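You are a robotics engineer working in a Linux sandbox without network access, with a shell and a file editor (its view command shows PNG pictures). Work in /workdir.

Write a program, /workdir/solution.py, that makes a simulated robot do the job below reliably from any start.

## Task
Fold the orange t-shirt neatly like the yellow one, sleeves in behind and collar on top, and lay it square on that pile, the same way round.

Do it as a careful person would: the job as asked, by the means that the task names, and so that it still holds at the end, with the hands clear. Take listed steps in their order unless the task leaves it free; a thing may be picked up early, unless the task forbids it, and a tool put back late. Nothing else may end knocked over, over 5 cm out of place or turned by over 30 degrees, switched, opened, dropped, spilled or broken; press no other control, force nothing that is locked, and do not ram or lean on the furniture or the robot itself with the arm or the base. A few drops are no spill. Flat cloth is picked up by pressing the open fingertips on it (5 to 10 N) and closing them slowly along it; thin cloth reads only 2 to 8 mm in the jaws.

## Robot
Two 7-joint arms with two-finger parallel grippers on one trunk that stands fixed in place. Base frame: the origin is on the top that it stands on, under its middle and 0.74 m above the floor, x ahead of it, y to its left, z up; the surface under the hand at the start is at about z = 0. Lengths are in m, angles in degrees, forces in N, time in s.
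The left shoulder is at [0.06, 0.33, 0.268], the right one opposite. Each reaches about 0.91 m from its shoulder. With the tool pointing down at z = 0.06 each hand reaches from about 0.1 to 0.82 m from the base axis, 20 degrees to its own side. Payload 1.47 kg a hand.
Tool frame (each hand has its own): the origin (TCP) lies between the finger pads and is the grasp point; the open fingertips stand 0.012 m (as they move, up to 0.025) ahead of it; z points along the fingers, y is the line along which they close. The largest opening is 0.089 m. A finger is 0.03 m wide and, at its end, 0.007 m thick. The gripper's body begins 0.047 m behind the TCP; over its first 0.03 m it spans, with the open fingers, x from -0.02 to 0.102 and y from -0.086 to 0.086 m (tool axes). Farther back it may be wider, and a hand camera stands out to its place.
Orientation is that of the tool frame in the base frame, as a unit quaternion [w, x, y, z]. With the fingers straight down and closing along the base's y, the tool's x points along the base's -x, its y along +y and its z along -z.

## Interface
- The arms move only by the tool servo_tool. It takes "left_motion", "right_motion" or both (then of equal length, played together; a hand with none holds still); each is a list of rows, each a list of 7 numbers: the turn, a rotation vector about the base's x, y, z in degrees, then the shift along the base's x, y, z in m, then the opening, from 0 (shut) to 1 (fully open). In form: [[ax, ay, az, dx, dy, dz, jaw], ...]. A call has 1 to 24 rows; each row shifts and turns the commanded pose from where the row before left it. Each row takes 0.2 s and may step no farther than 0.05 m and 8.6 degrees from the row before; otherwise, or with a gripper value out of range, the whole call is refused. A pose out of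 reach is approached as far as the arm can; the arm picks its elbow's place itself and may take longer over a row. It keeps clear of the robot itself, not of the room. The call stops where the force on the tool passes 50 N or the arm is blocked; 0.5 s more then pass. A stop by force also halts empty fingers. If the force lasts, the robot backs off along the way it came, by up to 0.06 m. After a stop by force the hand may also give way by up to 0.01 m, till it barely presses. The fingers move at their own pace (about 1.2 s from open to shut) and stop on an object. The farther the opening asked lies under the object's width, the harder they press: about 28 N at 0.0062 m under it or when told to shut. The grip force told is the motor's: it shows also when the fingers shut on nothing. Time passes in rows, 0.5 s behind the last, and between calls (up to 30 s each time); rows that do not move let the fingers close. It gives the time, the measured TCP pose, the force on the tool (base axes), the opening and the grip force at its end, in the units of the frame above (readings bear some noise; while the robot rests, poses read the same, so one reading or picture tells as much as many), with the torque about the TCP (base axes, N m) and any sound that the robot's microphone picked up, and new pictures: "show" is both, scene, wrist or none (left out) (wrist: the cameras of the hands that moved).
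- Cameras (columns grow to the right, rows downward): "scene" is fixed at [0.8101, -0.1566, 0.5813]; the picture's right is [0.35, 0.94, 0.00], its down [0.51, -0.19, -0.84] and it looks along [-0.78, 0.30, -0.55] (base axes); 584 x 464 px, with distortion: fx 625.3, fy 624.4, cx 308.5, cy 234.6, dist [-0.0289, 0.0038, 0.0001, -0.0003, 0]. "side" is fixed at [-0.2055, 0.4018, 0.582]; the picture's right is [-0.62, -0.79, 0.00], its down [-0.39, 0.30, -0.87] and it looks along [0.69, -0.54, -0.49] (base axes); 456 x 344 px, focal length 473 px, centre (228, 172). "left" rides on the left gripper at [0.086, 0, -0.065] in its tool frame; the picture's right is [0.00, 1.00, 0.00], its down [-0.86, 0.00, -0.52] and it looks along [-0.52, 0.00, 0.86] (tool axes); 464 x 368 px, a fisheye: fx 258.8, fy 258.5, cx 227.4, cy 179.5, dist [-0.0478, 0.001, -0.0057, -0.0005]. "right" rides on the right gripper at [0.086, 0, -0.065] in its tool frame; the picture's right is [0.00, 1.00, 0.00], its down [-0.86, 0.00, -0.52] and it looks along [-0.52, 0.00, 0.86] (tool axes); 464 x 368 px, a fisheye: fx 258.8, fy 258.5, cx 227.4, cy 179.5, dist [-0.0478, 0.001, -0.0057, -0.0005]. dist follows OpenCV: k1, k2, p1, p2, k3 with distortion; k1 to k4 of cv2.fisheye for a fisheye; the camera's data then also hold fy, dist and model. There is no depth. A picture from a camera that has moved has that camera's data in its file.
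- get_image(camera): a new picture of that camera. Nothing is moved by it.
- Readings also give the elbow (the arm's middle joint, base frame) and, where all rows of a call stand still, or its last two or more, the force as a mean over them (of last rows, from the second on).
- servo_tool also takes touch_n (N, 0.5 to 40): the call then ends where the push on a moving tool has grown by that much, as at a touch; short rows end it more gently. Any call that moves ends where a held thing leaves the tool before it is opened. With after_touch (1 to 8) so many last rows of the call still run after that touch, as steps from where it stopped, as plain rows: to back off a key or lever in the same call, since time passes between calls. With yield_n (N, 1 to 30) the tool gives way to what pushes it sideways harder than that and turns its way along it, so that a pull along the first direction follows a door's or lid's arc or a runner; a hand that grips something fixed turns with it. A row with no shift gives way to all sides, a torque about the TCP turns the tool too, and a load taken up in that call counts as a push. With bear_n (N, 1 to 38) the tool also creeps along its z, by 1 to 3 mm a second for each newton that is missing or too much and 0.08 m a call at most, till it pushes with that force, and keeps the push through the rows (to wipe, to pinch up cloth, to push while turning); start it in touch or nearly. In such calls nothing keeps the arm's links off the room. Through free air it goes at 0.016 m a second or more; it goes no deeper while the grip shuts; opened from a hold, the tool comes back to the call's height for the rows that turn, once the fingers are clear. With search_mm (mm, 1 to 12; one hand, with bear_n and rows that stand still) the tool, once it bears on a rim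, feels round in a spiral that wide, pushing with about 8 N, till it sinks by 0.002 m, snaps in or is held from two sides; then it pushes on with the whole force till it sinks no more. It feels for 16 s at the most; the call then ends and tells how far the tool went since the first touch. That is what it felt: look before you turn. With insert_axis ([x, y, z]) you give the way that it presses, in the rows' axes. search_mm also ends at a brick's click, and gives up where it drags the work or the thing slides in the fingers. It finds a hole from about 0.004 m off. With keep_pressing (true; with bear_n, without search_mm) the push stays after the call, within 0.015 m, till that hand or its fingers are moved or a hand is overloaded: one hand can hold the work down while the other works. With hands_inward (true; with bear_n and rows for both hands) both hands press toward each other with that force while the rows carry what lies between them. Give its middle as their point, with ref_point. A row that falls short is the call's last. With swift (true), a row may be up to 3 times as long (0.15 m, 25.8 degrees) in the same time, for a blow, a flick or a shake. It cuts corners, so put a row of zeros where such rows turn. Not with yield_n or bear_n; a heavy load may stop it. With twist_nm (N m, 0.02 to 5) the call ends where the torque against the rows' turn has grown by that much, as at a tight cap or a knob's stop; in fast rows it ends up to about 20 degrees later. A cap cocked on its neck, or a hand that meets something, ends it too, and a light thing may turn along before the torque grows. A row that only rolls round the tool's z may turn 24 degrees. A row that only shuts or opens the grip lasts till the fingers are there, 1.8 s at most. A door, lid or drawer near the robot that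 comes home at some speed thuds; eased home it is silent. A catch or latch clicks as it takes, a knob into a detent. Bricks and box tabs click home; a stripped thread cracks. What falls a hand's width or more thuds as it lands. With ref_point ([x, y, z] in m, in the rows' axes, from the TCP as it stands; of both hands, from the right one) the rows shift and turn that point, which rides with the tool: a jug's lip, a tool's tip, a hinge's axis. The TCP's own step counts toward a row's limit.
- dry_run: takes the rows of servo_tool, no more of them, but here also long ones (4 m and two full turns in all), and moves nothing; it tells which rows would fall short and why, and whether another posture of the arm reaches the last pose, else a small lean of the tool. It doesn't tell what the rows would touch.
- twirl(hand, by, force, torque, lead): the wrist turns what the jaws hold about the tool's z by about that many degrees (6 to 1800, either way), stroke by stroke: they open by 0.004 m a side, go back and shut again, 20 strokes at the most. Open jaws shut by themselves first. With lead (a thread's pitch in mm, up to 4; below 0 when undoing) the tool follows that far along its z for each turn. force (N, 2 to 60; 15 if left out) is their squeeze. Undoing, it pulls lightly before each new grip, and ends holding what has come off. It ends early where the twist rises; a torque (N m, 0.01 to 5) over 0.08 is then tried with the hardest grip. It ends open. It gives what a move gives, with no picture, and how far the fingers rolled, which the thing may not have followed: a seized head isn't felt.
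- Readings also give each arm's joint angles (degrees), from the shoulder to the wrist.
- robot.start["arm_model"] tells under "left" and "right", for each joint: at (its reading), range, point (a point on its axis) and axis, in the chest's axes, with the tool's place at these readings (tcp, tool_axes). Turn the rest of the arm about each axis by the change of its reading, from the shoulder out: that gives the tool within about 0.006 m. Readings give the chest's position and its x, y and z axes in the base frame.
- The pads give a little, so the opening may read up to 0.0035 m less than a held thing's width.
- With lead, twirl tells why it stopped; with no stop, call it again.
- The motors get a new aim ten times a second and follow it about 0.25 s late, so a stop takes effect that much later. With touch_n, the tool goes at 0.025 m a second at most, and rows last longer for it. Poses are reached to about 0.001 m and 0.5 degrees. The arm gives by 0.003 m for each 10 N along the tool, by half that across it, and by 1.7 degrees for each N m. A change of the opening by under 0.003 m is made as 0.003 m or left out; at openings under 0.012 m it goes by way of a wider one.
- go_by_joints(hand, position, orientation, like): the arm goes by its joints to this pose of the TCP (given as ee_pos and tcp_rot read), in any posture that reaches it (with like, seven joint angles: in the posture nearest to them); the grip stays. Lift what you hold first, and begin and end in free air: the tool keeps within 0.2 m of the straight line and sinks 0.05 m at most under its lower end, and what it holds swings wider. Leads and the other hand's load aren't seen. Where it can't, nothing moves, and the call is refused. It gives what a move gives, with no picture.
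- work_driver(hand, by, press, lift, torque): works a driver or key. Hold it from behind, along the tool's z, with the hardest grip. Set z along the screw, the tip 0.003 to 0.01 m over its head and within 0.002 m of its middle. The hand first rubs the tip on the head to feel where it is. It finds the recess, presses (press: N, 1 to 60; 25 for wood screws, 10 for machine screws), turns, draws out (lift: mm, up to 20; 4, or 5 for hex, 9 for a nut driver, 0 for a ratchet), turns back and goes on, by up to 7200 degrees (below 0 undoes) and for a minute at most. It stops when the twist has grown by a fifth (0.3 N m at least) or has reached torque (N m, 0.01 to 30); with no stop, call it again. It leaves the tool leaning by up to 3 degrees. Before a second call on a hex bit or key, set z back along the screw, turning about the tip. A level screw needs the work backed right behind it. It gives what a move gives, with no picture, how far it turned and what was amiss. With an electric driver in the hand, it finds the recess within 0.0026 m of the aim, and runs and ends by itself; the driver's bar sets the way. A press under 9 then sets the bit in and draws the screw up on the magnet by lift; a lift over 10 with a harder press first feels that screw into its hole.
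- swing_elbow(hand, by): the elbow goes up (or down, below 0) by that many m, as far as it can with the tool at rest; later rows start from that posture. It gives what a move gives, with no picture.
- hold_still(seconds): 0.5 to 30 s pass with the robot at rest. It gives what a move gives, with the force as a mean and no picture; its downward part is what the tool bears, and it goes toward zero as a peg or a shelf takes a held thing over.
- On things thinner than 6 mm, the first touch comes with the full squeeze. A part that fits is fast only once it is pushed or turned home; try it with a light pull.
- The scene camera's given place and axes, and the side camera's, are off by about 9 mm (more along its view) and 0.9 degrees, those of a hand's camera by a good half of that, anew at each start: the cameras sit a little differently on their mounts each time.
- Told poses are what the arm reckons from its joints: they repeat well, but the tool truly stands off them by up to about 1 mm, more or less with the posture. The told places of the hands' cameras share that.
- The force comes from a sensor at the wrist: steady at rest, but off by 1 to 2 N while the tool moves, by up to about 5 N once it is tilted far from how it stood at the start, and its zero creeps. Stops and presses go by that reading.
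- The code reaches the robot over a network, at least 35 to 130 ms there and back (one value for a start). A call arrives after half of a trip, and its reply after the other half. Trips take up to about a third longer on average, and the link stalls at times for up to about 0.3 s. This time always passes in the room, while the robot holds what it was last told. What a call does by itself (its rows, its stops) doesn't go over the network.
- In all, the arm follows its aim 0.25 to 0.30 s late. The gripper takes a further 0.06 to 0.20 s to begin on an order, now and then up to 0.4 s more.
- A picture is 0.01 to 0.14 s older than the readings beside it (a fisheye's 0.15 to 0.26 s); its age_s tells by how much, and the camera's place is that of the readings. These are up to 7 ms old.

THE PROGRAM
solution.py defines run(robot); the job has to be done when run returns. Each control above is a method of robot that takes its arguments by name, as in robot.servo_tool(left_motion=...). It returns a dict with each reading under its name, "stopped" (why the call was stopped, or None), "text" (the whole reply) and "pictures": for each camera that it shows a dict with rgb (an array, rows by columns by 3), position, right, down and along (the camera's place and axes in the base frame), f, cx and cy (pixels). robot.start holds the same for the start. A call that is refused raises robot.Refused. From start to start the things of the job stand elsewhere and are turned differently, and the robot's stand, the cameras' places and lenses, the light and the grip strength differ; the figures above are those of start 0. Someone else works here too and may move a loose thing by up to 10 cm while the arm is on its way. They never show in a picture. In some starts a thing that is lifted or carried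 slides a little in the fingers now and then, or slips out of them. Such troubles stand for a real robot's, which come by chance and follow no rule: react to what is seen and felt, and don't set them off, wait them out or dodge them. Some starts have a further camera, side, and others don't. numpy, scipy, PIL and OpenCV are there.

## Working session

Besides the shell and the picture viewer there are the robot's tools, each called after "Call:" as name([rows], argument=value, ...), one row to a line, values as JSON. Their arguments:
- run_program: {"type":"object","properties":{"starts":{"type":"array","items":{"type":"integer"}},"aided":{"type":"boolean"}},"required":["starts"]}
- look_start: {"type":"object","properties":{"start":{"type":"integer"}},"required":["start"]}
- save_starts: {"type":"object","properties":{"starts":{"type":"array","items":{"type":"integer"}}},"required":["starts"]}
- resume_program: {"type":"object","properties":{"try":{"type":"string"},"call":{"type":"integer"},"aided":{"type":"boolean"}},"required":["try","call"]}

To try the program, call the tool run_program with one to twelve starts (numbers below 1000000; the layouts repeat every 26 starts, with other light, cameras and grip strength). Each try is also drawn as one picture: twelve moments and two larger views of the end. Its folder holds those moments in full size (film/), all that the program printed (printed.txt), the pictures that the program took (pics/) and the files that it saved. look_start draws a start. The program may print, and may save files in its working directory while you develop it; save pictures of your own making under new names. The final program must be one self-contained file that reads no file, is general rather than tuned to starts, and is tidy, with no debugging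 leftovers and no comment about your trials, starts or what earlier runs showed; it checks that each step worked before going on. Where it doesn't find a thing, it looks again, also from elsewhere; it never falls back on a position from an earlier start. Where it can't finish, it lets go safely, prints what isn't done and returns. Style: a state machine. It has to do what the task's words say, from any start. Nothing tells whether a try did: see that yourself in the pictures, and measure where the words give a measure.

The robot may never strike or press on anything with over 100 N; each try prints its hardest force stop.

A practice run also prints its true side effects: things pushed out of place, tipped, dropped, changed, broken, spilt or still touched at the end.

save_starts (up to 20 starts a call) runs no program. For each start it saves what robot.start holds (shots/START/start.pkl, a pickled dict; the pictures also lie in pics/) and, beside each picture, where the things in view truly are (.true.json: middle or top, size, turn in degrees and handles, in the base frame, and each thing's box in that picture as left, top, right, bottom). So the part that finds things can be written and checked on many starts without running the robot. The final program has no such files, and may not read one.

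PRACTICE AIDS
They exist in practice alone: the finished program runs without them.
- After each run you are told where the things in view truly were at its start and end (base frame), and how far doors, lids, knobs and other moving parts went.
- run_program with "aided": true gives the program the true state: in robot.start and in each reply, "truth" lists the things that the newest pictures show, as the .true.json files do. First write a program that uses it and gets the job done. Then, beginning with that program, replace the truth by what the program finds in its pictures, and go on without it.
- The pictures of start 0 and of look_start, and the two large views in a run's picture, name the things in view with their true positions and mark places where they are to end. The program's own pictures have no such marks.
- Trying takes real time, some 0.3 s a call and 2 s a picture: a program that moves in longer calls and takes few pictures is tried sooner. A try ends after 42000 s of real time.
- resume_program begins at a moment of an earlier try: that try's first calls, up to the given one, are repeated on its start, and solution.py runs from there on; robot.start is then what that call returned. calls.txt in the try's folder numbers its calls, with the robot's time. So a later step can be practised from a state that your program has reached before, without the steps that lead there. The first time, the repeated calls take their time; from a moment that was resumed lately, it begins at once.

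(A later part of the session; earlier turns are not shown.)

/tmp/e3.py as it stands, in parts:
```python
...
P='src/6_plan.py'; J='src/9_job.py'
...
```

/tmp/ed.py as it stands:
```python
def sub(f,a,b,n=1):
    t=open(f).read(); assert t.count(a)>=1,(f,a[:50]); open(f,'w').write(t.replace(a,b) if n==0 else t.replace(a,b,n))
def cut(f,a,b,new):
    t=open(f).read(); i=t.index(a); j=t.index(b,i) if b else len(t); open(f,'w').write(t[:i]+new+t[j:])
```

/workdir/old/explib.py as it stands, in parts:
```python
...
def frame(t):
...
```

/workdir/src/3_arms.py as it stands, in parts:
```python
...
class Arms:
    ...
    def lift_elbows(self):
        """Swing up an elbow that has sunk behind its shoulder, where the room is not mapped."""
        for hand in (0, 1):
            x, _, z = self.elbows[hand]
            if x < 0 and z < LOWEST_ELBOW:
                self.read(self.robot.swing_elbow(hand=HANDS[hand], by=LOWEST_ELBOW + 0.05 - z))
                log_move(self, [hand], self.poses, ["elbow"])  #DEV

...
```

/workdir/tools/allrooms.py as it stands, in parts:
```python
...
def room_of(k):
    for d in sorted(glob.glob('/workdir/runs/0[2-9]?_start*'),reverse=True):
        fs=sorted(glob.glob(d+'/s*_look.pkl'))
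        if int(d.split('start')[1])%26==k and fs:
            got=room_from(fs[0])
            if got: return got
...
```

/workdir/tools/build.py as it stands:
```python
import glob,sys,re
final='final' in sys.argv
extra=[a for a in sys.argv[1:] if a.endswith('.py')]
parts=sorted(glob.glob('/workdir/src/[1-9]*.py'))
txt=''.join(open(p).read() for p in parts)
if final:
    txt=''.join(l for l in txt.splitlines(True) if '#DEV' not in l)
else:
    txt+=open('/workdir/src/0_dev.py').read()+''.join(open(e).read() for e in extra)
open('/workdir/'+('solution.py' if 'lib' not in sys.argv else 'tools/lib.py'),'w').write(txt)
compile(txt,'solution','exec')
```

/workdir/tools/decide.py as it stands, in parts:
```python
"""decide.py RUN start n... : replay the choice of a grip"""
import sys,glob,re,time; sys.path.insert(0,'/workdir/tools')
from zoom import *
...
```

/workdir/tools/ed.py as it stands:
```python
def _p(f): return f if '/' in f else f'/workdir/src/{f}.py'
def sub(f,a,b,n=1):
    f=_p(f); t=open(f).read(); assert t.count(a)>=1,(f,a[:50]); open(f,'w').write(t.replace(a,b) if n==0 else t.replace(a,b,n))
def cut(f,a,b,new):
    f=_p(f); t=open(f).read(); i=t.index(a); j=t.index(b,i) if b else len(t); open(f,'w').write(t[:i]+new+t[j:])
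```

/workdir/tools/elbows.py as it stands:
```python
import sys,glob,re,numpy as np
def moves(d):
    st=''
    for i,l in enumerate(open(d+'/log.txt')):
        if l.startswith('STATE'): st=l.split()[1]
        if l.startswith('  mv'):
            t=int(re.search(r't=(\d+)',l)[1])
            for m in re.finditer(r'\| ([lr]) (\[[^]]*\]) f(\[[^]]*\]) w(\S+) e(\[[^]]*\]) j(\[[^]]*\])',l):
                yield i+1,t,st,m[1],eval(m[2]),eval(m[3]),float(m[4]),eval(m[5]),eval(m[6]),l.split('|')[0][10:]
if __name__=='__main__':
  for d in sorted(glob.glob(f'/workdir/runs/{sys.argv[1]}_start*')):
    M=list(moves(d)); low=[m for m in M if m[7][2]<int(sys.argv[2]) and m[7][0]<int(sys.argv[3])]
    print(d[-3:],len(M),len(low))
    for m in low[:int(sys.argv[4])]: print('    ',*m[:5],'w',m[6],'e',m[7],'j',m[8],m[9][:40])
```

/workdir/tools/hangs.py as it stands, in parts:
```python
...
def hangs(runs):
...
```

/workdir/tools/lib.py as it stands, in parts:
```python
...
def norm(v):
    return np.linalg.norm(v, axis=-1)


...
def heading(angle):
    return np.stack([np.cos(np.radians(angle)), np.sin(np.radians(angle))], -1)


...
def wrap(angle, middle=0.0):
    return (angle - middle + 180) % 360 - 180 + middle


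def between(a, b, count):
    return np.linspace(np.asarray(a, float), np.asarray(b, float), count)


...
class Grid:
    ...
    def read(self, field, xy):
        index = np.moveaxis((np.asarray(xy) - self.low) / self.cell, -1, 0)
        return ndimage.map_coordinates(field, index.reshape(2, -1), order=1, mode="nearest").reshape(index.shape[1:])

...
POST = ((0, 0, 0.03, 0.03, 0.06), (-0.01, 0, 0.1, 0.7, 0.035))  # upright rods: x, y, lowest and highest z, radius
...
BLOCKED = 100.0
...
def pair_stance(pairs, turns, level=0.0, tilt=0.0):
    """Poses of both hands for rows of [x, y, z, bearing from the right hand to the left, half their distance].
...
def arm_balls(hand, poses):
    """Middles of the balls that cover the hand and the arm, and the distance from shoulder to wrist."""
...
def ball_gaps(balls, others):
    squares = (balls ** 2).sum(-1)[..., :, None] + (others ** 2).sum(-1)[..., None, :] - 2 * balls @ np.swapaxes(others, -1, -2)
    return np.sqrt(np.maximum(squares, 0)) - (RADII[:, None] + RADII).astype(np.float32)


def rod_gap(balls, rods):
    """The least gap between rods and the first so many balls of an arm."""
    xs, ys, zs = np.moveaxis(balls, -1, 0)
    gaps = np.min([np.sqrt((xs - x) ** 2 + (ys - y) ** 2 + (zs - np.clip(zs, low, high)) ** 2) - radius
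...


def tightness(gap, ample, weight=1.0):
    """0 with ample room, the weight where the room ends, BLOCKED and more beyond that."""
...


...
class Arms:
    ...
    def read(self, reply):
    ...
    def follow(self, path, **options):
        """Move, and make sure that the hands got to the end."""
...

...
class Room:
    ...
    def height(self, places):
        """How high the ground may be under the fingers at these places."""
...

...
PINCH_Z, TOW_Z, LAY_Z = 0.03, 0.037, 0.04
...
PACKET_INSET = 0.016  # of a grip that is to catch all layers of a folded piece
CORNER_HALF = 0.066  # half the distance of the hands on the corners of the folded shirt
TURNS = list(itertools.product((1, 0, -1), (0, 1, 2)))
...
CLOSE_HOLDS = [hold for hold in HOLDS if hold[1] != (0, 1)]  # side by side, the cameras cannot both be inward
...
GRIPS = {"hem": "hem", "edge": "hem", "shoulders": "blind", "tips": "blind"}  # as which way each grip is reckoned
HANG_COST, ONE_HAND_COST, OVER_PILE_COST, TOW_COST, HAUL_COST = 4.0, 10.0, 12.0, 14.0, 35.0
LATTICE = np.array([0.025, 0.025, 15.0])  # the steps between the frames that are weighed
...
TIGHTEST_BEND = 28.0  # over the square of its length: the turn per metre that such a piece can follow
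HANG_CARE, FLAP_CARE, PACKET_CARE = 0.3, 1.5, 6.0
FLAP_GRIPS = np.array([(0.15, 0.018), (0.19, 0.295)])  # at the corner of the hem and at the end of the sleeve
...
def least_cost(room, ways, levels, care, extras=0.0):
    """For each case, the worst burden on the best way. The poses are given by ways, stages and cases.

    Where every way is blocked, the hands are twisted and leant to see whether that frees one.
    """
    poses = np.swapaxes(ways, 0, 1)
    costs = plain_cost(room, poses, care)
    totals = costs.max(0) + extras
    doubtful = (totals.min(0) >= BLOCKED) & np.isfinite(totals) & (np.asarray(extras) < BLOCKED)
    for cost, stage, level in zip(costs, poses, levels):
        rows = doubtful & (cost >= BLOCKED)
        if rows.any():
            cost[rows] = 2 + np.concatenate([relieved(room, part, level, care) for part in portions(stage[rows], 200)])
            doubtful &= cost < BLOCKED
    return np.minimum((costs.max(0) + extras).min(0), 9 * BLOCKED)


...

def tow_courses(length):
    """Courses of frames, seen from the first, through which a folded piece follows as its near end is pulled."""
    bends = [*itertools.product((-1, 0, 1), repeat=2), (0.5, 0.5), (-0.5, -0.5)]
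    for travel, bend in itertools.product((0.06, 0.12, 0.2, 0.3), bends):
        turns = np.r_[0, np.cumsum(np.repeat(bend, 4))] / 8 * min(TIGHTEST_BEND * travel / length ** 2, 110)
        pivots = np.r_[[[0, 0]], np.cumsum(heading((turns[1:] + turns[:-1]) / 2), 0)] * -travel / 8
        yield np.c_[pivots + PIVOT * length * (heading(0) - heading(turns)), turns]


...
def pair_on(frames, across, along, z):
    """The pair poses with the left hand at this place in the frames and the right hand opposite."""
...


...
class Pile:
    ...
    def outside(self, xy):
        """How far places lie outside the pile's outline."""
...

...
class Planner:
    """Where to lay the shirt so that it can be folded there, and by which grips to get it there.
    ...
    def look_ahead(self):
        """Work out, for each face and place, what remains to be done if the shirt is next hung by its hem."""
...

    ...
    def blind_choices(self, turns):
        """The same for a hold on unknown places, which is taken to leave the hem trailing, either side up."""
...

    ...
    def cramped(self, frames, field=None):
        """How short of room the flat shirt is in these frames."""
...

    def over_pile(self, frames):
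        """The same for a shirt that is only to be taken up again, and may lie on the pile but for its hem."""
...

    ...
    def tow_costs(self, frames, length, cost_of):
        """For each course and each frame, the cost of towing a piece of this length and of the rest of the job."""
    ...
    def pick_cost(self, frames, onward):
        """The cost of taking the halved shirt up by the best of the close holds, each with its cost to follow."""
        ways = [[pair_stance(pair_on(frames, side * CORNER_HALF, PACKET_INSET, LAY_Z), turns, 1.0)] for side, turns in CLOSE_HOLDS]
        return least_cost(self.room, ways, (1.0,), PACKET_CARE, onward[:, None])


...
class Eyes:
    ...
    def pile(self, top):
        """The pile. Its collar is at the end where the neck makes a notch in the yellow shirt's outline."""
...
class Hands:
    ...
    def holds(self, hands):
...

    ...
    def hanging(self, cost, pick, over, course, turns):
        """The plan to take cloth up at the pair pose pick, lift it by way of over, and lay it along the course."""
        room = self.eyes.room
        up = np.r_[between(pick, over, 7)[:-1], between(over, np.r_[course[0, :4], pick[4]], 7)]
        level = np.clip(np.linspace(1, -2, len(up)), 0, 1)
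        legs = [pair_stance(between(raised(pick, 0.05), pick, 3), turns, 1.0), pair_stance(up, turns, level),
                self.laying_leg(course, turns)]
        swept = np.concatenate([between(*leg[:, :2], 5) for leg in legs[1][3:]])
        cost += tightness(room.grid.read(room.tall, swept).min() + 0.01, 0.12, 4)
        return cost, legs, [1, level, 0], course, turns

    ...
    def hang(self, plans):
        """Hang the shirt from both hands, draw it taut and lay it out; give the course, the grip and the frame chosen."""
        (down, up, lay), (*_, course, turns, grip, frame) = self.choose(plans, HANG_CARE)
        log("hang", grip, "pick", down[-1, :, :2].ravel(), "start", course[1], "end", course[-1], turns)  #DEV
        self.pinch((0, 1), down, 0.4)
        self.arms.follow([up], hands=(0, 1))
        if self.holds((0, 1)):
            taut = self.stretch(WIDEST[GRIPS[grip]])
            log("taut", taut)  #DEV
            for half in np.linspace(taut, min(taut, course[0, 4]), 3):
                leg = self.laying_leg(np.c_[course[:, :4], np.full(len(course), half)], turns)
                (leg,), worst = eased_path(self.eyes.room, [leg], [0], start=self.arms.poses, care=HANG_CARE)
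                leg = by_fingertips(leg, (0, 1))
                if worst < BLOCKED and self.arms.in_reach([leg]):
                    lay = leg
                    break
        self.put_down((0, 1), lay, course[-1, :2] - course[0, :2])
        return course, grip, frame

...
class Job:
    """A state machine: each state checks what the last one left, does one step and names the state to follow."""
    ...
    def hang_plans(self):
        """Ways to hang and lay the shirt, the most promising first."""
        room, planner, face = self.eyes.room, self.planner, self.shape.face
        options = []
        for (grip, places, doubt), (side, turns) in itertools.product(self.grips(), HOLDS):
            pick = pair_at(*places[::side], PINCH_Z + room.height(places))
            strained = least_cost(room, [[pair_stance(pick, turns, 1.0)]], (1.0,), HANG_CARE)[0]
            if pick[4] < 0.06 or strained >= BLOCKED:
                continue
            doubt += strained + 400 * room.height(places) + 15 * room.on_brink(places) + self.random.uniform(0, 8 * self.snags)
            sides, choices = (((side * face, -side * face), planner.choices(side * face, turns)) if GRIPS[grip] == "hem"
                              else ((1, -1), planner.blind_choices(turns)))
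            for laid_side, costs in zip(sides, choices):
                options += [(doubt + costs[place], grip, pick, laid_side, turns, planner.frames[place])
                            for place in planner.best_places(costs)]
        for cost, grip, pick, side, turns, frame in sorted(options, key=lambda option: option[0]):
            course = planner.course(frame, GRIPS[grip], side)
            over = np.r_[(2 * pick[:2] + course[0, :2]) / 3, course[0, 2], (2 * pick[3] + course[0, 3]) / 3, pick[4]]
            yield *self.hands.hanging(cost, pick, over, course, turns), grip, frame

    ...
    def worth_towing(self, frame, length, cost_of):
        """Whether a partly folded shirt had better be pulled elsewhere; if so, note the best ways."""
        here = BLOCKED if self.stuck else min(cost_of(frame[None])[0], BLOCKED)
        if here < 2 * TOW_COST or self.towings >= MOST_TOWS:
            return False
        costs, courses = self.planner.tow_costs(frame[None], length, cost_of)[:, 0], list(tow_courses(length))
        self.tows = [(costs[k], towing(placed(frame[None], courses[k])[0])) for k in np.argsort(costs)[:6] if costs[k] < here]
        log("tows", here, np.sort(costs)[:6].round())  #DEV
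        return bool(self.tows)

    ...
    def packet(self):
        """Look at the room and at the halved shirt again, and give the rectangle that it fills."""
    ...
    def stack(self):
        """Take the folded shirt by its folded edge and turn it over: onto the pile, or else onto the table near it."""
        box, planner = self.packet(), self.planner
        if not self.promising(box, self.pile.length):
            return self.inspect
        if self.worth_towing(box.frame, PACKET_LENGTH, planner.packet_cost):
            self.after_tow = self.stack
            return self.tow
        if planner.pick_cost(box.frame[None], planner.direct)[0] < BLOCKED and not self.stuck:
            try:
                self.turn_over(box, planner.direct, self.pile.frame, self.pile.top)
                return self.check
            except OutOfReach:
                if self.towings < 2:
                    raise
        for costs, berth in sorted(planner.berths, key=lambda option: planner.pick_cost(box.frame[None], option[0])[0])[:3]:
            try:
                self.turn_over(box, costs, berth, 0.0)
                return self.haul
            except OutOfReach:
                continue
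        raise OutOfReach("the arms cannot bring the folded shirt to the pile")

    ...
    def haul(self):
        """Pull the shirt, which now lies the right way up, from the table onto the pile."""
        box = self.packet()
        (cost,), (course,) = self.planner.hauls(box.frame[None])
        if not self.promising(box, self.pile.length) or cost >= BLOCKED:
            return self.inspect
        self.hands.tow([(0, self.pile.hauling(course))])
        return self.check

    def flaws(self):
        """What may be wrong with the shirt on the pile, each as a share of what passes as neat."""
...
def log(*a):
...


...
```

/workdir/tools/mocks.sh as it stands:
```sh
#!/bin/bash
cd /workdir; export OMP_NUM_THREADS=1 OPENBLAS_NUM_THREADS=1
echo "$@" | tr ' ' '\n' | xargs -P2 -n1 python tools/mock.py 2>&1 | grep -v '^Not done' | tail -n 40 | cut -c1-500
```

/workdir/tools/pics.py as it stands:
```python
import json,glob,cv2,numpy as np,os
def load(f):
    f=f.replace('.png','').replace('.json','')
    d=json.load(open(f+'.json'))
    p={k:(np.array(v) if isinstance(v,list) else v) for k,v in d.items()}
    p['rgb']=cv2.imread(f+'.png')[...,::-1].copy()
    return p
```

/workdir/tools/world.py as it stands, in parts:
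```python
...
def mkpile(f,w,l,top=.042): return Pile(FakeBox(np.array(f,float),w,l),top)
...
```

```bash
cd /workdir; cat > /tmp/e2.py <<'EOF'
import sys; sys.path.insert(0,'/workdir/tools')
from ed import *
sub('8_hands','''        self.arms.follow([up], hands=(0, 1))
        if self.holds((0, 1)):''','''        for part in np.array_split(up, 3):
            self.arms.follow([part], hands=(0, 1))
            self.arms.lift_elbows()
        if self.holds((0, 1)):''')
sub('6_plan','''        ways = [[pair_stance(pair_on(frames, side * CORNER_HALF, PACKET_INSET, LAY_Z), turns, 1.0)] for side, turns in CLOSE_HOLDS]
        return least_cost(self.room, ways, (1.0,), PACKET_CARE, onward[:, None])''','''        ways = [[pair_stance(pair_on(frames, side * CORNER_HALF, PACKET_INSET, z), turns, 1.0) for z in (LAY_Z + 0.05, LAY_Z)]
                for side, turns in CLOSE_HOLDS]
        return least_cost(self.room, ways, (1.0, 1.0), PACKET_CARE, onward[:, None])''')
sub('9_job','''        box, planner = self.packet(), self.planner
''','''        box, planner = self.packet(), self.planner
        if self.pile.outside(box.middle) < 0:
            return self.check
''')
sub('9_job','''        box = self.packet()
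        (cost,), (course,)''','''        box = self.packet()
        if self.pile.outside(box.middle) < 0:
            return self.check
        (cost,), (course,)''')
EOF
python /tmp/e2.py; python tools/build.py lib; cat tools/allrooms.py | head -30; sed -n 1,30p tools/decide.py
cat > /tmp/op.py <<'EOF'
import sys,time; sys.path.insert(0,'/workdir/tools')
import lib
from lib import *
from allrooms import room_of
for k in map(int,sys.argv[1:]):
    try: r,p=room_of(k)
    except Exception as e: print(k,'none'); continue
    t=time.process_time(); P=Planner(r,p); t=time.process_time()-t
    over=P.over_pile(P.frames)<P.cramped(P.frames)
    def summ():
        return [round(x) for x in (P.onward[1].min(),P.onward[-1].min(),min(P.blind_choices(tn).min() for tn in TURNS))]
    a=summ()
    for key in P.lay: P.lay[key]=P.lay[key]+np.where(over,P.cramped(P.frames)-P.over_pile(P.frames),0)
    P.look_ahead()
    print(k,'t%.0f'%t,'fold',np.sort(P.fold)[[0,5,20]].round(),'with',a,'without',summ(),'direct',P.direct.min().round(),'berth',round(min([c.min() for c,_ in P.berths]+[999])),flush=True)
EOF
export OMP_NUM_THREADS=1 OPENBLAS_NUM_THREADS=1; seq 0 25 | xargs -P2 -n3 python /tmp/op.py | sort -n
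```

```text
"""room + pile of every layout, from the first stash of a recent run"""
import sys,glob,pickle,os; sys.path.insert(0,'/workdir/tools')
import lib; from lib import *
from world import mkpile
def room_from(f):
    s=pickle.load(open(f,'rb')); r=Room()
    if 'space' not in s['room']: return None
    for k,v in s['room'].items():
        if k!='grid': setattr(r,k,v.astype(np.float32) if getattr(v,'dtype',0)==np.float16 else v)
    q=s['pile']; p=mkpile(*((q['frame'],q['width'],q['length']) if isinstance(q,dict) else q),.04)
    r.add_pile(p); return r,p
def room_of(k):
    for d in sorted(glob.glob('/workdir/runs/0[2-9]?_start*'),reverse=True):
        fs=sorted(glob.glob(d+'/s*_look.pkl'))
        if int(d.split('start')[1])%26==k and fs:
            got=room_from(fs[0])
            if got: return got
if __name__=='__main__':
    print([k for k in range(26) if room_of(k)])
"""decide.py RUN start n... : replay the choice of a grip"""
import sys,glob,re,time; sys.path.insert(0,'/workdir/tools')
from zoom import *
from allrooms import room_from
from types import SimpleNamespace as NS
np.set_printoptions(precision=2,suppress=True,linewidth=200)
def job_at(d,n,P=None):
    r,p=room_from(sorted(glob.glob(d+'/s*_look.pkl'),key=lambda f:int(f.split('/s')[-1].split('_')[0]))[0])
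    D,v,G,m=get(d+'/s%02d_look.pkl'%n); sh=Outline(G,m,v.from_above(G,D['z']))
    j=Job.__new__(Job); j.eyes=NS(room=r); j.pile=p; j.planner=P or Planner(r,p); j.hands=Hands(None,j.eyes); j.shape=sh; j.fit=sh.refined(*D['fit'])
    j.history=['edge']; j.snags=j.shiftings=0; j.random=np.random.default_rng(0); j.gripped=np.array([.5,.3,0])
    last=None
    for l in open(d+'/log.txt'):
        if l.startswith('  pic %d look'%n): break
        q=re.match(r'hang [hets]\w+ pick .*start \[([^]]*)\] end \[([^]]*)\]',l)
        if q: a,b=(np.array(x.split(),float) for x in q.groups()); j.gripped=np.r_[b[:2],bearing((b-a)[:2])]
    return j
if __name__=='__main__':
  d=f'/workdir/runs/{sys.argv[1]}_start{sys.argv[2]}'; P=None
  for n in sys.argv[3:]:
    j=job_at(d,int(n),P); P=j.planner; f=j.fit
    print(n,f.frame,round(f.score,2),{k:round(float(v),1) for k,v in sorted(f.parts.items())},'hem',f.shows_hem(),'shifts',len(j.shifts()))
    seen=set()
    for pl in itertools.islice(j.hang_plans(),60):
        if pl[-2] not in seen: seen.add(pl[-2]); print('   ',pl[-2],round(pl[0]),pl[1][0][-1,:,:2].ravel(),pl[4],round(eased_path(j.eyes.room,pl[1],pl[2],care=HANG_CARE)[1]))
Still running in the background as job /tmp/bash_jobs.1000/3b62637ab5f4 (pid 6080).
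```

```bash
sleep 20; cat /tmp/bash_jobs.1000/3b62637ab5f4/stdout | tail -27 | grep -v '^ \|^def\|^if\|^from\|^imp'; ps aux | grep op.py | head
```

```text
"""decide.py RUN start n... : replay the choice of a grip"""
np.set_printoptions(precision=2,suppress=True,linewidth=200)
agent     6090  0.0  0.0   3528  2400 ?        S    20:55   0:00 xargs -P2 -n3 python /tmp/op.py
agent     6125  0.0  0.0   4320  2636 ?        S    21:05   0:00 grep op.py
```

```bash
cd /workdir; n=$(grep -n 'no free way' runs/031_start238/log.txt | head -1 | cut -d: -f1); sed -n "$((n-32)),$((n-8))p" runs/031_start238/log.txt | grep -v '^dry' | cut -c1-420 | head -20
```

```text
part
  mv t=2030  | l [300, 493, 402, 160, -5, -38] f[1, 0, 0] w31.2 e[4, 34, 56] j[-25, -11, -24, 102, 19, 120, -63]
part
  mv t=2033  | r [459, 90, 292, 155, -18, -2] f[-1, 2, 0] w31.6 e[27, -13, 33] j[42, 68, 12, -3, 1, 130, 74]
  mv t=2034  | l [271, 494, 395, 168, -13, -30] f[2, 0, 0] w31.2 e[3, 34, 56] j[-25, -14, -20, 104, 9, 120, -53]
part
```

```bash
cd /workdir; grep '^[0-9]' /tmp/bash_jobs.1000/3b62637ab5f4/stdout; n=$(grep -n 'SETBACK no free way' runs/031_start238/log.txt | head -1 | cut -d: -f1); m=$(head -$n runs/031_start238/log.txt | grep -n '^hang' | tail -1 | cut -d: -f1); sed -n "$m,$((m+10))p" runs/031_start238/log.txt | grep -v '^dry' | cut -c1-330; grep -n 'stopped' runs/031_start238/log.txt | grep -v 'as much as was asked' | cut -c1-520 | head -4
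```

```text
0 t96 fold [7. 8. 9.] with [14, 14, 20] without [14, 14, 20] direct 3.0 berth 52
1 t58 fold [39. 49. 53.] with [63, 63, 88] without [63, 63, 92] direct 5.0 berth 69
2 t104 fold [ 9. 10. 12.] with [17, 17, 22] without [17, 17, 22] direct 4.0 berth 53
3 t100 fold [11. 12. 15.] with [19, 19, 26] without [19, 19, 26] direct 4.0 berth 52
4 t79 fold [6. 7. 9.] with [11, 11, 20] without [11, 11, 20] direct 900.0 berth 37
5 t98 fold [24. 26. 28.] with [39, 39, 49] without [39, 39, 49] direct 5.0 berth 12
6 t85 fold [12. 13. 14.] with [20, 20, 28] without [20, 20, 28] direct 5.0 berth 38
7 t96 fold [ 9. 10. 11.] with [14, 14, 23] without [14, 14, 23] direct 1.0 berth 29
8 t96 fold [5. 7. 9.] with [11, 11, 19] without [11, 11, 19] direct 4.0 berth 56
9 t75 fold [ 8.  9. 10.] with [14, 14, 21] without [14, 14, 21] direct 1.0 berth 80
10 t85 fold [19. 20. 25.] with [33, 33, 43] without [33, 33, 43] direct 3.0 berth 31
11 t86 fold [20. 25. 29.] with [35, 35, 53] without [35, 35, 53] direct 2.0 berth 10
12 t92 fold [14. 17. 20.] with [23, 23, 33] without [23, 23, 33] direct 3.0 berth 26
13 t70 fold [14. 16. 21.] with [24, 24, 35] without [24, 24, 35] direct 1.0 berth 62
14 t34 fold [37. 52. 74.] with [53, 53, 73] without [53, 53, 83] direct 3.0 berth 56
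15 t56 fold [20. 22. 25.] with [29, 29, 45] without [29, 29, 45] direct 1.0 berth 82
16 t90 fold [8. 8. 9.] with [14, 14, 23] without [14, 14, 23] direct 7.0 berth 999
17 t85 fold [19. 21. 24.] with [32, 32, 42] without [32, 32, 42] direct 6.0 berth 35
18 t70 fold [16. 19. 22.] with [30, 29, 43] without [30, 29, 43] direct 1.0 berth 50
19 t43 fold [24. 28. 35.] with [38, 37, 53] without [38, 37, 53] direct 3.0 berth 29
20 t72 fold [13. 16. 19.] with [23, 23, 31] without [23, 23, 31] direct 1.0 berth 97
21 t67 fold [32. 37. 50.] with [44, 42, 65] without [44, 42, 65] direct 7.0 berth 17
22 t38 fold [50. 59. 65.] with [84, 82, 107] without [84, 82, 109] direct 6.0 berth 42
23 t96 fold [7. 7. 8.] with [13, 13, 20] without [13, 13, 20] direct 4.0 berth 49
24 t90 fold [ 8. 10. 12.] with [16, 16, 22] without [16, 16, 22] direct 1.0 berth 53
25 t91 fold [ 8. 11. 14.] with [17, 18, 24] without [17, 18, 24] direct 5.0 berth 36
hang edge pick [0.178 0.21  0.208 0.054] start [  0.236  -0.147   0.46  150.      0.14 ] end [  0.447   0.217   0.04  150.      0.14 ] (0, 0)
  mv t=1987  swift | l [178, 211, 334, 97, -4, 20] f[1, 0, 0] w35.1 e[-17, 29, 45] j[-4, -60, 33, 135, 10, 110, -68] | r [208, 55, 334, 112, -6, 15] f[-1, 2, 1] w35.6 e[-4, -34, 55] j[19, -28, 34, 124, 31, 73, 112]
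  mv t=1990  swift | l [178, 211, 82, 98, -2, 18] f[1, 0, 0] w35.1 e[-14, 35, 49] j[17, -48, 48, 172, 26, 64, -50] | r [208, 54, 83, 112, -6, 15] f[-1, 2, 1] w35.6 e[7, -28, 56] j[18, -1, 49, 149, 32, 24, 107]
  mv t=1993  touch_n | l [179, 210, 33, 100, -3, 20] f[1, 0, 1] w35.1 e[-4, 33, 55] j[19, -26, 45, 174, 15, 46, -35] | r [209, 55, 32, 111, -5, 12] f[-1, 2, 1] w35.6 e[13, -26, 55] j[26, 11, 39, 149, 8, 14, 126]
  mv t=2004  bear_n | l [180, 210, 32, 100, -3, 19] f[2, 1, 8] w5.2 e[-4, 33, 55] j[19, -26, 44, 174, 15, 45, -35] | r [210, 57, 29, 111, -4, 12] f[0, 2, 8] w6.4 e[14, -25, 55] j[27, 12, 38, 148, 7, 13, 127]
  mv t=2008  | l [169, -98, 498, 149, -3, -21] f[1, 0, -1] w4.3 e[-5, 30, 54] j[2, -28, 45, 94, 36, 92, 21] | r [302, -192, 499, 148, -7, 18] f[-1, 2, 1] w3.6 e[-3, -37, 55] j[21, -29, -5, 100, 17, 110, 53]
  mv t=2011 stopped in row 10 (right hand): the force on the tool changed by as much as was asked; the commanded pose now lies on the row's line, as far along as the tool got touch_n | l [155, -87, 498, 149, -3, -21] f[3, -1, -1] w4.3 e[-6, 30, 54] j[4, -32, 42, 96, 37, 93, 21] SHORT 40 | r [316, -202, 499, 148, -7, 18] f[-3, 4,
  mv t=2012  | l [156, -90, 498, 149, -3, -21] f[3, 0, 0] w4.3 e[-6, 30, 54] j[4, -31, 43, 95, 37, 93, 21] | r [314, -201, 499, 148, -7, 18] f[-2, 3, 1] w3.6 e[-2, -37, 55] j[20, -27, -7, 99, 17, 110, 52]
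taut 0.091
  mv t=2017  | l [371, 271, 40, 150, -3, -21] f[2, 0, 0] w4.3 e[10, 33, 56] j[-4, -2, 6, 156, 40, 35, -64] | r [525, 172, 41, 150, -4, 1] f[-2, 2, 1] w3.6 e[26, -14, 38] j[41, 58, 10, 60, -5, 64, 78]
  mv t=2019  | l [372, 270, 40, 150, -3, -21] f[1, 0, 0] w31.2 e[10, 33, 56] j[-4, -2, 6, 156, 40, 35, -64] | r [526, 172, 42, 150, -4, 1] f[-1, 2, 1] w31.6 e[26, -14, 38] j[40, 58, 10, 60, -5, 64, 78]
338:  mv t=722 stopped in row 2 (left hand): the force on the tool passed its limit at 107 N (the readings are from after the stop); the commanded pose is now the measured one bear_n | l [159, 48, 29, 243, -9, -16] f[2, 1, 2] w17.6 e[1, 30, 56] j[15, -12, 58, 166, 75, 24, 66] | r [103, -67, 30, 244, 0, -1] f[-1, 2, 3] w16.0 e[-6, -32, 54] j[20, -26, 72, 166, 48, 34, -17]
```

```bash
cd /workdir; sed -n 331,341p runs/031_start238/log.txt | grep -v '^dry' | cut -c1-360; cat > /tmp/g.py <<'EOF'
import sys; sys.path.insert(0,'/workdir/tools')
from lib import *
from elbows import moves
import glob
P=np.array([[.159,.048,.029,243,-9,-16],[.103,-.067,.030,244,0,-1]])
b=[arm_balls(h,P[[h]])[0] for h in (0,1)]; g=ball_gaps(*b)[0]; print(np.unravel_index(g.argmin(),g.shape),g.min(), [rod_gap(x,POST) for x in b])
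# all pinches: least gap, J6
rows=[]
for d in sorted(glob.glob('/workdir/runs/03[12]_start*')+glob.glob('/workdir/runs/029_start*')):
    M=[m for m in moves(d) if 'bear_n' in m[9]]
    for a,c in zip(M,M[1:]):
        if a[0]==c[0]:
            P=np.array([a[4],c[4]],float); P[:,:3]/=1000
            b=[arm_balls(h,P[[h]])[0] for h in (0,1)]; g=ball_gaps(*b)[0]
            rows.append((round(float(g.min())*1000),d[-3:],a[1],a[2],tuple(map(int,np.unravel_index(g.argmin(),g.shape))),round(norm(P[0,:2]-P[1,:2])*1000),a[5],c[5],a[8][5],c[8][5],a[9][:30]))
print(len(rows))
for r in sorted(rows)[:14]: print(*r)
EOF
python /tmp/g.py
```

```text
choose [[0, 2], [0, 5], [10, 2]]
  mv t=703  swift | l [306, 501, 400, 215, 0, 0] f[1, 1, 0] w88.3 e[-2, 25, 54] j[-44, -33, 6, 118, 4, 94, -4] | r [305, -503, 399, 145, 0, 0] f[0, 2, 0] w88.8 e[-7, -52, 46] j[48, -58, -39, 114, -35, 112, 45]
  mv t=707  joints | l [306, 502, 400, 349, 0, 0] f[1, 1, 0] w88.3 e[-3, 26, 54] j[-36, -32, 1, 118, 0, 94, 133]
  mv t=709  joints | r [306, -502, 400, 126, 0, 0] f[0, 1, 0] w88.8 e[-3, -27, 54] j[-34, -32, 0, 118, 0, 94, 19]
  mv t=715  swift | l [160, 50, 295, 243, -10, -17] f[1, 0, 0] w35.1 e[-15, 36, 48] j[15, -53, 28, 144, 42, 86, 93] | r [102, -67, 294, 242, 0, 1] f[-1, 2, 1] w36.0 e[-16, -40, 46] j[25, -58, 35, 140, 29, 91, -15]
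  mv t=718  swift | l [161, 50, 84, 244, -10, -18] f[1, 0, 0] w35.1 e[-9, 33, 53] j[17, -35, 51, 167, 69, 47, 74] | r [102, -67, 82, 242, 0, 1] f[0, 1, 0] w36.0 e[-14, -38, 48] j[26, -48, 64, 165, 54, 56, -20]
  mv t=720  touch_n | l [159, 50, 35, 243, -9, -17] f[1, 1, 0] w35.1 e[0, 30, 56] j[16, -16, 57, 166, 75, 27, 67] | r [102, -68, 33, 244, -1, -1] f[0, 1, 1] w36.0 e[-7, -33, 54] j[22, -27, 71, 166, 49, 35, -18]
  mv t=722 stopped in row 2 (left hand): the force on the tool passed its limit at 107 N (the readings are from after the stop); the commanded pose is now the measured one bear_n | l [159, 48, 29, 243, -9, -16] f[2, 1, 2] w17.6 e[1, 30, 56] j[15, -12, 58, 166, 75, 24, 66] | r [103, -67, 30, 244, 0, -1] f[-1, 2, 3] w16.0 e[-6, -32, 54] j[20, -26, 72, 166, 48,
  mv t=726  | l [506, -61, 51, 244, 5, -19] f[1, 0, 0] w0.0 e[24, 25, 49] j[18, 32, 22, 115, 4, 20, 96] | r [458, -185, 50, 241, -8, 15] f[-1, 2, 1] w3.6 e[17, -32, 54] j[0, 13, 13, 134, 21, 40, -65]
  mv t=728  | l [506, -61, 51, 244, 5, -19] f[1, 1, 0] w30.8 e[24, 25, 49] j[18, 32, 22, 115, 4, 20, 96] | r [457, -185, 51, 241, -8, 15] f[-1, 2, 1] w30.8 e[17, -32, 54] j[1, 13, 13, 134, 21, 39, -65]
  mv t=730  | l [535, -70, 121, 244, 5, -19] f[0, 1, 0] w30.8 e[23, 26, 50] j[16, 28, 24, 106, 3, 32, 97] | r [486, -195, 121, 241, -8, 15] f[-1, 2, 0] w30.8 e[15, -32, 55] j[-1, 8, 12, 126, 18, 52, -62]
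(np.int64(5), np.int64(6)) 0.0072644837 [array([0.0757869]), array([0.01518811])]
661
-3 255 1632 spread (2, 6) 145 [3, 1, 6] [1, 0, 7] 21 40 2  bear_n 
-2 245 451 halve (5, 6) 120 [-1, 0, 7] [-2, -1, 7] 37 11   bear_n 
-1 255 411 halve (5, 5) 125 [0, 0, 6] [1, -1, 7] 40 9   bear_n 
0 211 412 halve (6, 1) 125 [-1, 2, 6] [-1, -3, 7] 30 40   bear_n 
0 228 932 halve (6, 1) 123 [-1, -2, 7] [0, 0, 8] 22 61   bear_n 
1 237 596 halve (6, 5) 124 [-4, 2, 8] [2, -2, 6] 9 66   bear_n 
1 252 2375 halve (2, 6) 119 [1, 3, 7] [1, -1, 6] 17 28 5  bear_n 
2 240 739 halve (6, 1) 124 [-1, 1, 8] [2, -3, 6] 23 66   bear_n 
2 245 2620 halve (5, 6) 127 [0, 6, 5] [-1, -5, 6] 36 34 0  bear_n 
3 238 1134 halve (6, 5) 130 [-4, 4, 7] [4, -2, 6] 16 66 4  bear_n 
3 244 424 halve (5, 6) 117 [0, 1, 7] [-1, 0, 8] 36 4   bear_n 
3 258 374 halve (6, 1) 120 [-1, 0, 7] [-1, -1, 8] 20 65   bear_n 
3 264 847 halve (6, 5) 123 [0, 0, 7] [-2, -2, 8] 2 69   bear_n 
4 210 594 halve (6, 5) 127 [-4, 1, 7] [2, -3, 6] 14 69   bear_n 
```

```bash
cd /workdir; cat > /tmp/e3.py <<'EOF'
import sys; sys.path.insert(0,'/workdir/tools')
from ed import *
sub('6_plan','4.0, 10.0, 12.0, 14.0, 35.0','4.0, 10.0, 35.0, 14.0, 25.0')
sub('6_plan','''    Where every way is blocked, the hands are twisted and leant to see whether that frees one.''','''    Where no way is easy, the hands are twisted and leant to see whether that frees a blocked one.''')
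sub('6_plan','''    doubtful = (totals.min(0) >= BLOCKED) & np.isfinite(totals) & (np.asarray(extras) < BLOCKED)''','''    doubtful = (totals.min(0) >= np.minimum(extras + 25, BLOCKED)) & np.isfinite(totals) & (np.asarray(extras) < BLOCKED)''')
sub('6_plan','''def tow_courses(length):''','''def hedged(cost_of):
    """Costs that allow for a towed piece ending a little off its aim."""
    return lambda frames: np.minimum(cost_of((frames + TOW_ERRORS[:, None]).reshape(-1, 3)), BLOCKED).reshape(-1, len(frames)).mean(0)


def tow_courses(length):''')
sub('6_plan','HANG_CARE, FLAP_CARE,','TOW_ERRORS = np.array([(0, 0, 0), (0.008, 0, 5), (-0.008, 0, 5), (0, 0.008, -5), (0, -0.008, -5)])\nHANG_CARE, FLAP_CARE,')
sub('9_job','self.planner.tow_costs(frame[None], length, cost_of)','self.planner.tow_costs(frame[None], length, hedged(cost_of))')
sub('9_job','option[0])[0])[:3]','option[0])[0])[:5]')
sub('8_hands','''        cost += tightness(room.grid.read(room.tall, swept).min() + 0.01, 0.12, 4)
''','''        cost += tightness(room.grid.read(room.tall, swept).min() + 0.01, 0.12, 4)
''')
sub('9_job','''            yield *self.hands.hanging(cost, pick, over, course, turns), grip, frame''','''            yield *self.hands.hanging(cost, pick, over, course, turns), grip, frame''')
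EOF
python /tmp/e3.py; python tools/build.py lib
cat > /tmp/sw.py <<'EOF'
import sys,glob,re; sys.path.insert(0,'/workdir/tools')
from lib import *
from world import mkpile
# for every hang: least distance of the sweep (pick -> start of course -> end) to the pile, and how far the pile was seen to move
rows=[]
for d in sorted(glob.glob('/workdir/runs/03[12]_start*')+glob.glob('/workdir/runs/029_start*')):
    pile=None; hangs=[]
    for l in open(d+'/log.txt'):
        if l.startswith('pile ['):
            m=re.match(r'pile \[([^]]*)\] (\S+) (\S+) (\S+)',l); mid=np.array(m[1].split(),float); a,w,L=map(float,m.groups()[1:])
            new=mkpile(np.r_[mid-L/2*heading(a),a],w,L,.04)
            if pile is not None and len(hangs)==1 and hangs[0]: rows.append((d[-3:],*hangs[0],round(1000*norm(new.middle-pile.middle)),round(float(wrap(a-pile.frame[2])))))
            elif pile is not None and hangs and norm(new.middle-pile.middle)>.008: print('multi',d[-3:],hangs,round(1000*norm(new.middle-pile.middle)),round(float(wrap(a-pile.frame[2]))))
            pile=new; hangs=[]
        elif l.startswith('hang packet'): hangs.append(None)
        elif l.startswith('hang '):
            g=[np.array(x.split(),float) for x in re.findall(r'\[([^]]*)\]',l)]; p=g[0].reshape(2,2).mean(0)
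            hangs.append((l.split()[1][0],*[round(1000*float(pile.outside(x).min())) for x in (p[None],between(p,g[1][:2],20),between(g[1][:2],g[2][:2],20))]))
print(len(rows))
R=np.array([r[2:] for r in rows])
for name,c in (('sweep',1),('lay',2)):
  for lo,hi in ((-200,-30),(-30,30),(30,80),(80,130),(130,900)):
    s=(R[:,c]>=lo)&(R[:,c]<hi); print(name,lo,hi,s.sum(),np.sort(R[s,3])[::-1][:8],np.sort(abs(R[s,4]))[::-1][:6])
EOF
python /tmp/sw.py | cut -c1-250
```

```text
multi 209 [('t', 252, 142, -68), ('e', 7, 7, 84), ('e', 6, 6, 84), ('t', 159, 159, 135)] 27 -1
multi 211 [None, ('t', -87, -87, 191)] 9 -4
multi 222 [('t', 184, 125, -70), ('h', 57, 53, 104), ('h', 285, 24, 24), ('s', 74, -49, -85), ('h', 402, 81, -64), ('s', 16, 16, -85), ('e', 32, 29, 104), ('h', 268, -36, -12), ('h', 195, -89, -91), ('h', 163, 97, 104), ('h', 259, 104, 104), ('h', 26
multi 230 [('t', 148, -42, -42), ('e', 21, 21, 15), ('h', 14, 14, 102), ('s', 198, 197, 175), ('h', 182, 182, 199), ('e', 169, 125, 157), ('h', 117, 117, 199)] 11 6
multi 230 [('e', 143, 143, 20), ('t', 170, 114, 67), ('e', 49, 49, 50), ('e', 207, 207, 50)] 17 -3
multi 235 [('e', 200, 200, 106), ('e', 191, 191, 106), ('s', 55, 55, -47), ('s', 48, -68, -73), ('e', 287, 129, 103), ('s', 31, -62, -73), ('e', 49, 46, 163)] 13 0
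multi 248 [('t', 184, 127, -66), ('e', 48, 48, 105), ('h', 365, 152, 105), ('t', 123, 85, -67), ('h', 54, 51, 106), ('h', 251, 99, 106), ('t', 153, 153, -32), ('e', 135, 135, 106), ('t', -12, -12, -84), ('e', 41, 41, 106)] 19 -14
multi 252 [('e', 336, 336, 107), ('h', 28, 28, 81)] 12 -5
multi 255 [('e', 143, 143, 197), ('h', 243, 129, 132)] 9 1
multi 256 [('e', 148, 147, 70), ('h', 63, 63, 70), ('h', 68, 68, 203)] 28 -5
multi 256 [('e', 167, 154, 154), ('h', 80, 50, 154)] 9 -5
260
sweep -200 -30 4 [36 18  4  1] [2 1 1 0]
sweep -30 30 8 [1 1 1 1 1 1 0 0] [1 0 0 0 0 0]
sweep 30 80 26 [3 2 2 2 1 1 1 1] [2 1 1 1 1 0]
sweep 80 130 43 [2 2 1 1 1 1 1 1] [1 1 1 1 1 1]
sweep 130 900 179 [4 4 4 4 4 3 3 3] [1 1 1 1 1 1]
lay -200 -30 0 [] []
lay -30 30 7 [1 1 1 1 1 1 0] [0 0 0 0 0 0]
lay 30 80 24 [3 2 2 1 1 1 1 1] [2 1 1 1 1 0]
lay 80 130 43 [2 2 2 1 1 1 1 1] [1 1 1 1 1 1]
lay 130 900 186 [36 18  4  4  4  4  4  4] [2 1 1 1 1 1]
```

```bash
cd /workdir; python - <<'EOF'
import sys; sys.path.insert(0,'/workdir/tools')
from ed import *
sub('8_hands','''swept).min() + 0.01, 0.12, 4)
''','''swept).min() + 0.01, 0.12, 4) + 200 * room.height(up[:, :2])
''')
EOF
python tools/build.py lib; cat > old/x35.py <<'EOF'


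def run(robot):
    j = Job(robot); j.eyes.trims = np.array([0.61, -0.402, 0.106, -0.264]).reshape(2, 2); j.pile_top = 0.04
    j.piece = np.array([0.363, -0.251, 123.9])
    print(j.haul().__name__)
    print(np.round(list(j.flaws().values()), 2)); print([l for l in open("log.txt") if l.startswith("result")][-1])
EOF
python tools/build.py old/x35.py; (tools/mocks.sh 21 22 1 0 > /tmp/mocks.out 2>&1 &)
```

```text
(no output)
```

Call:
resume_program(try="032_start264", call=217)

```text
start 264: the program ran to its end; ended at 477 s after 28 calls; force stops 0; side effects: none; picture: runs/035_start264/film.png
truly, at the start (base frame, m): orange t-shirt middle [0.302, -0.161, 0.026], its own corners (two of the hem, then the upper outer ends) [[0.317, -0.174, 0.001], [0.304, -0.108, 0.001], [0.296, -0.067, 0.005], [0.34, -0.253, 0.001]], the middle of its top edge [0.341, -0.053, 0.001], 24% lying open; wringer leaflet middle [0.701, -0.19, 0.133], turned 90.0 degrees; folded yellow t-shirt middle [0.183, -0.533, 0.031], turned -120.0 degrees; folded white t-shirt middle [0.192, -0.53, 0.01], turned -123.0 degrees
truly, at the end (base frame, m): orange t-shirt middle [0.17, -0.528, 0.054], its own corners (two of the hem, then the upper outer ends) [[0.261, -0.543, 0.05], [0.217, -0.618, 0.049], [0.177, -0.577, 0.05], [0.183, -0.523, 0.048]], the middle of its top edge [0.262, -0.603, 0.043], 28% lying open
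check
[0.45 0.15 0.39 0.41 0.41 0.   0.44 0.  ]
result [-0.001 -0.002] -1.0 0.19 0.226 0.979 [0.009 0.003 0.003 0.006] beyond [ 0.004 -0.003  0.004  0.006] motif 0.009 0.033 astray 0.0
```

View /workdir/runs/035_start264/film.png

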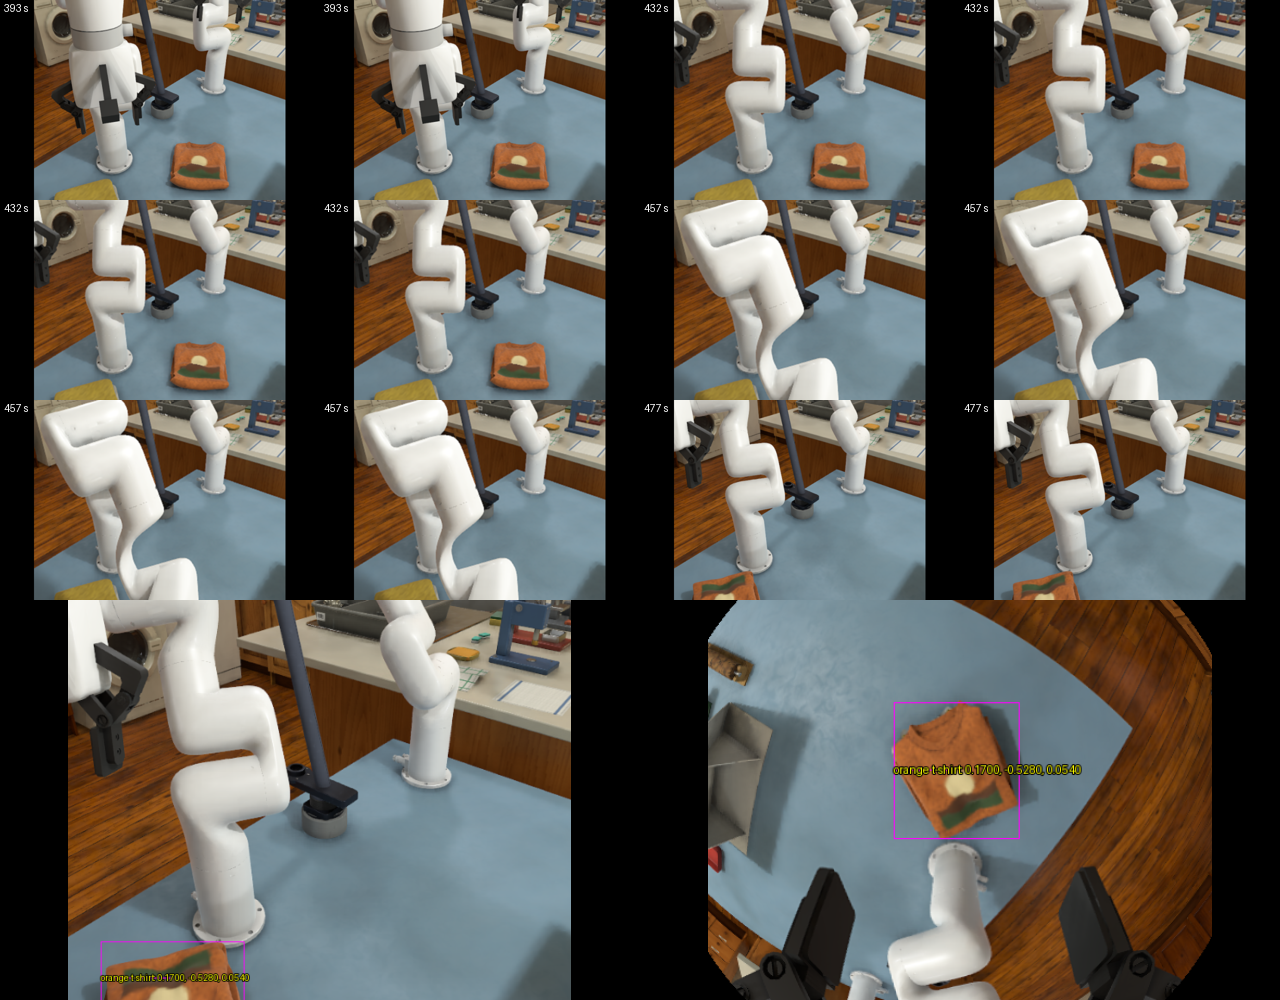

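```bash
cat /tmp/mocks.out; ps aux | grep mock.py | grep -v grep | wc -l
```

```text
The shirt lies folded on the pile.
22 1 101s sim 356 t105:2 h15:3 1 1 1 1 !the arms can T48 h:6 T22 p:3/0.2 | NEAT
The shirt lies folded on the pile.
21 1 129s sim 325 t105:1 h-15:3 h105:2 f:3 f:6 h:3 [Rlow@26=-2] p:126/0.3 | NEAT
The shirt lies folded on the pile.
1 1 82s sim 315 t-0:3 h30:5 f:1 1 1 [Rtall@2=-2 Rlow@15=-3] h:130 p:5/0.2 | NEAT
The shirt lies folded on the pile.
0 1 104s sim 215 t105:0 h150:0 f:1 f:1 h:1 p:1/0.0 | NEAT
0
```

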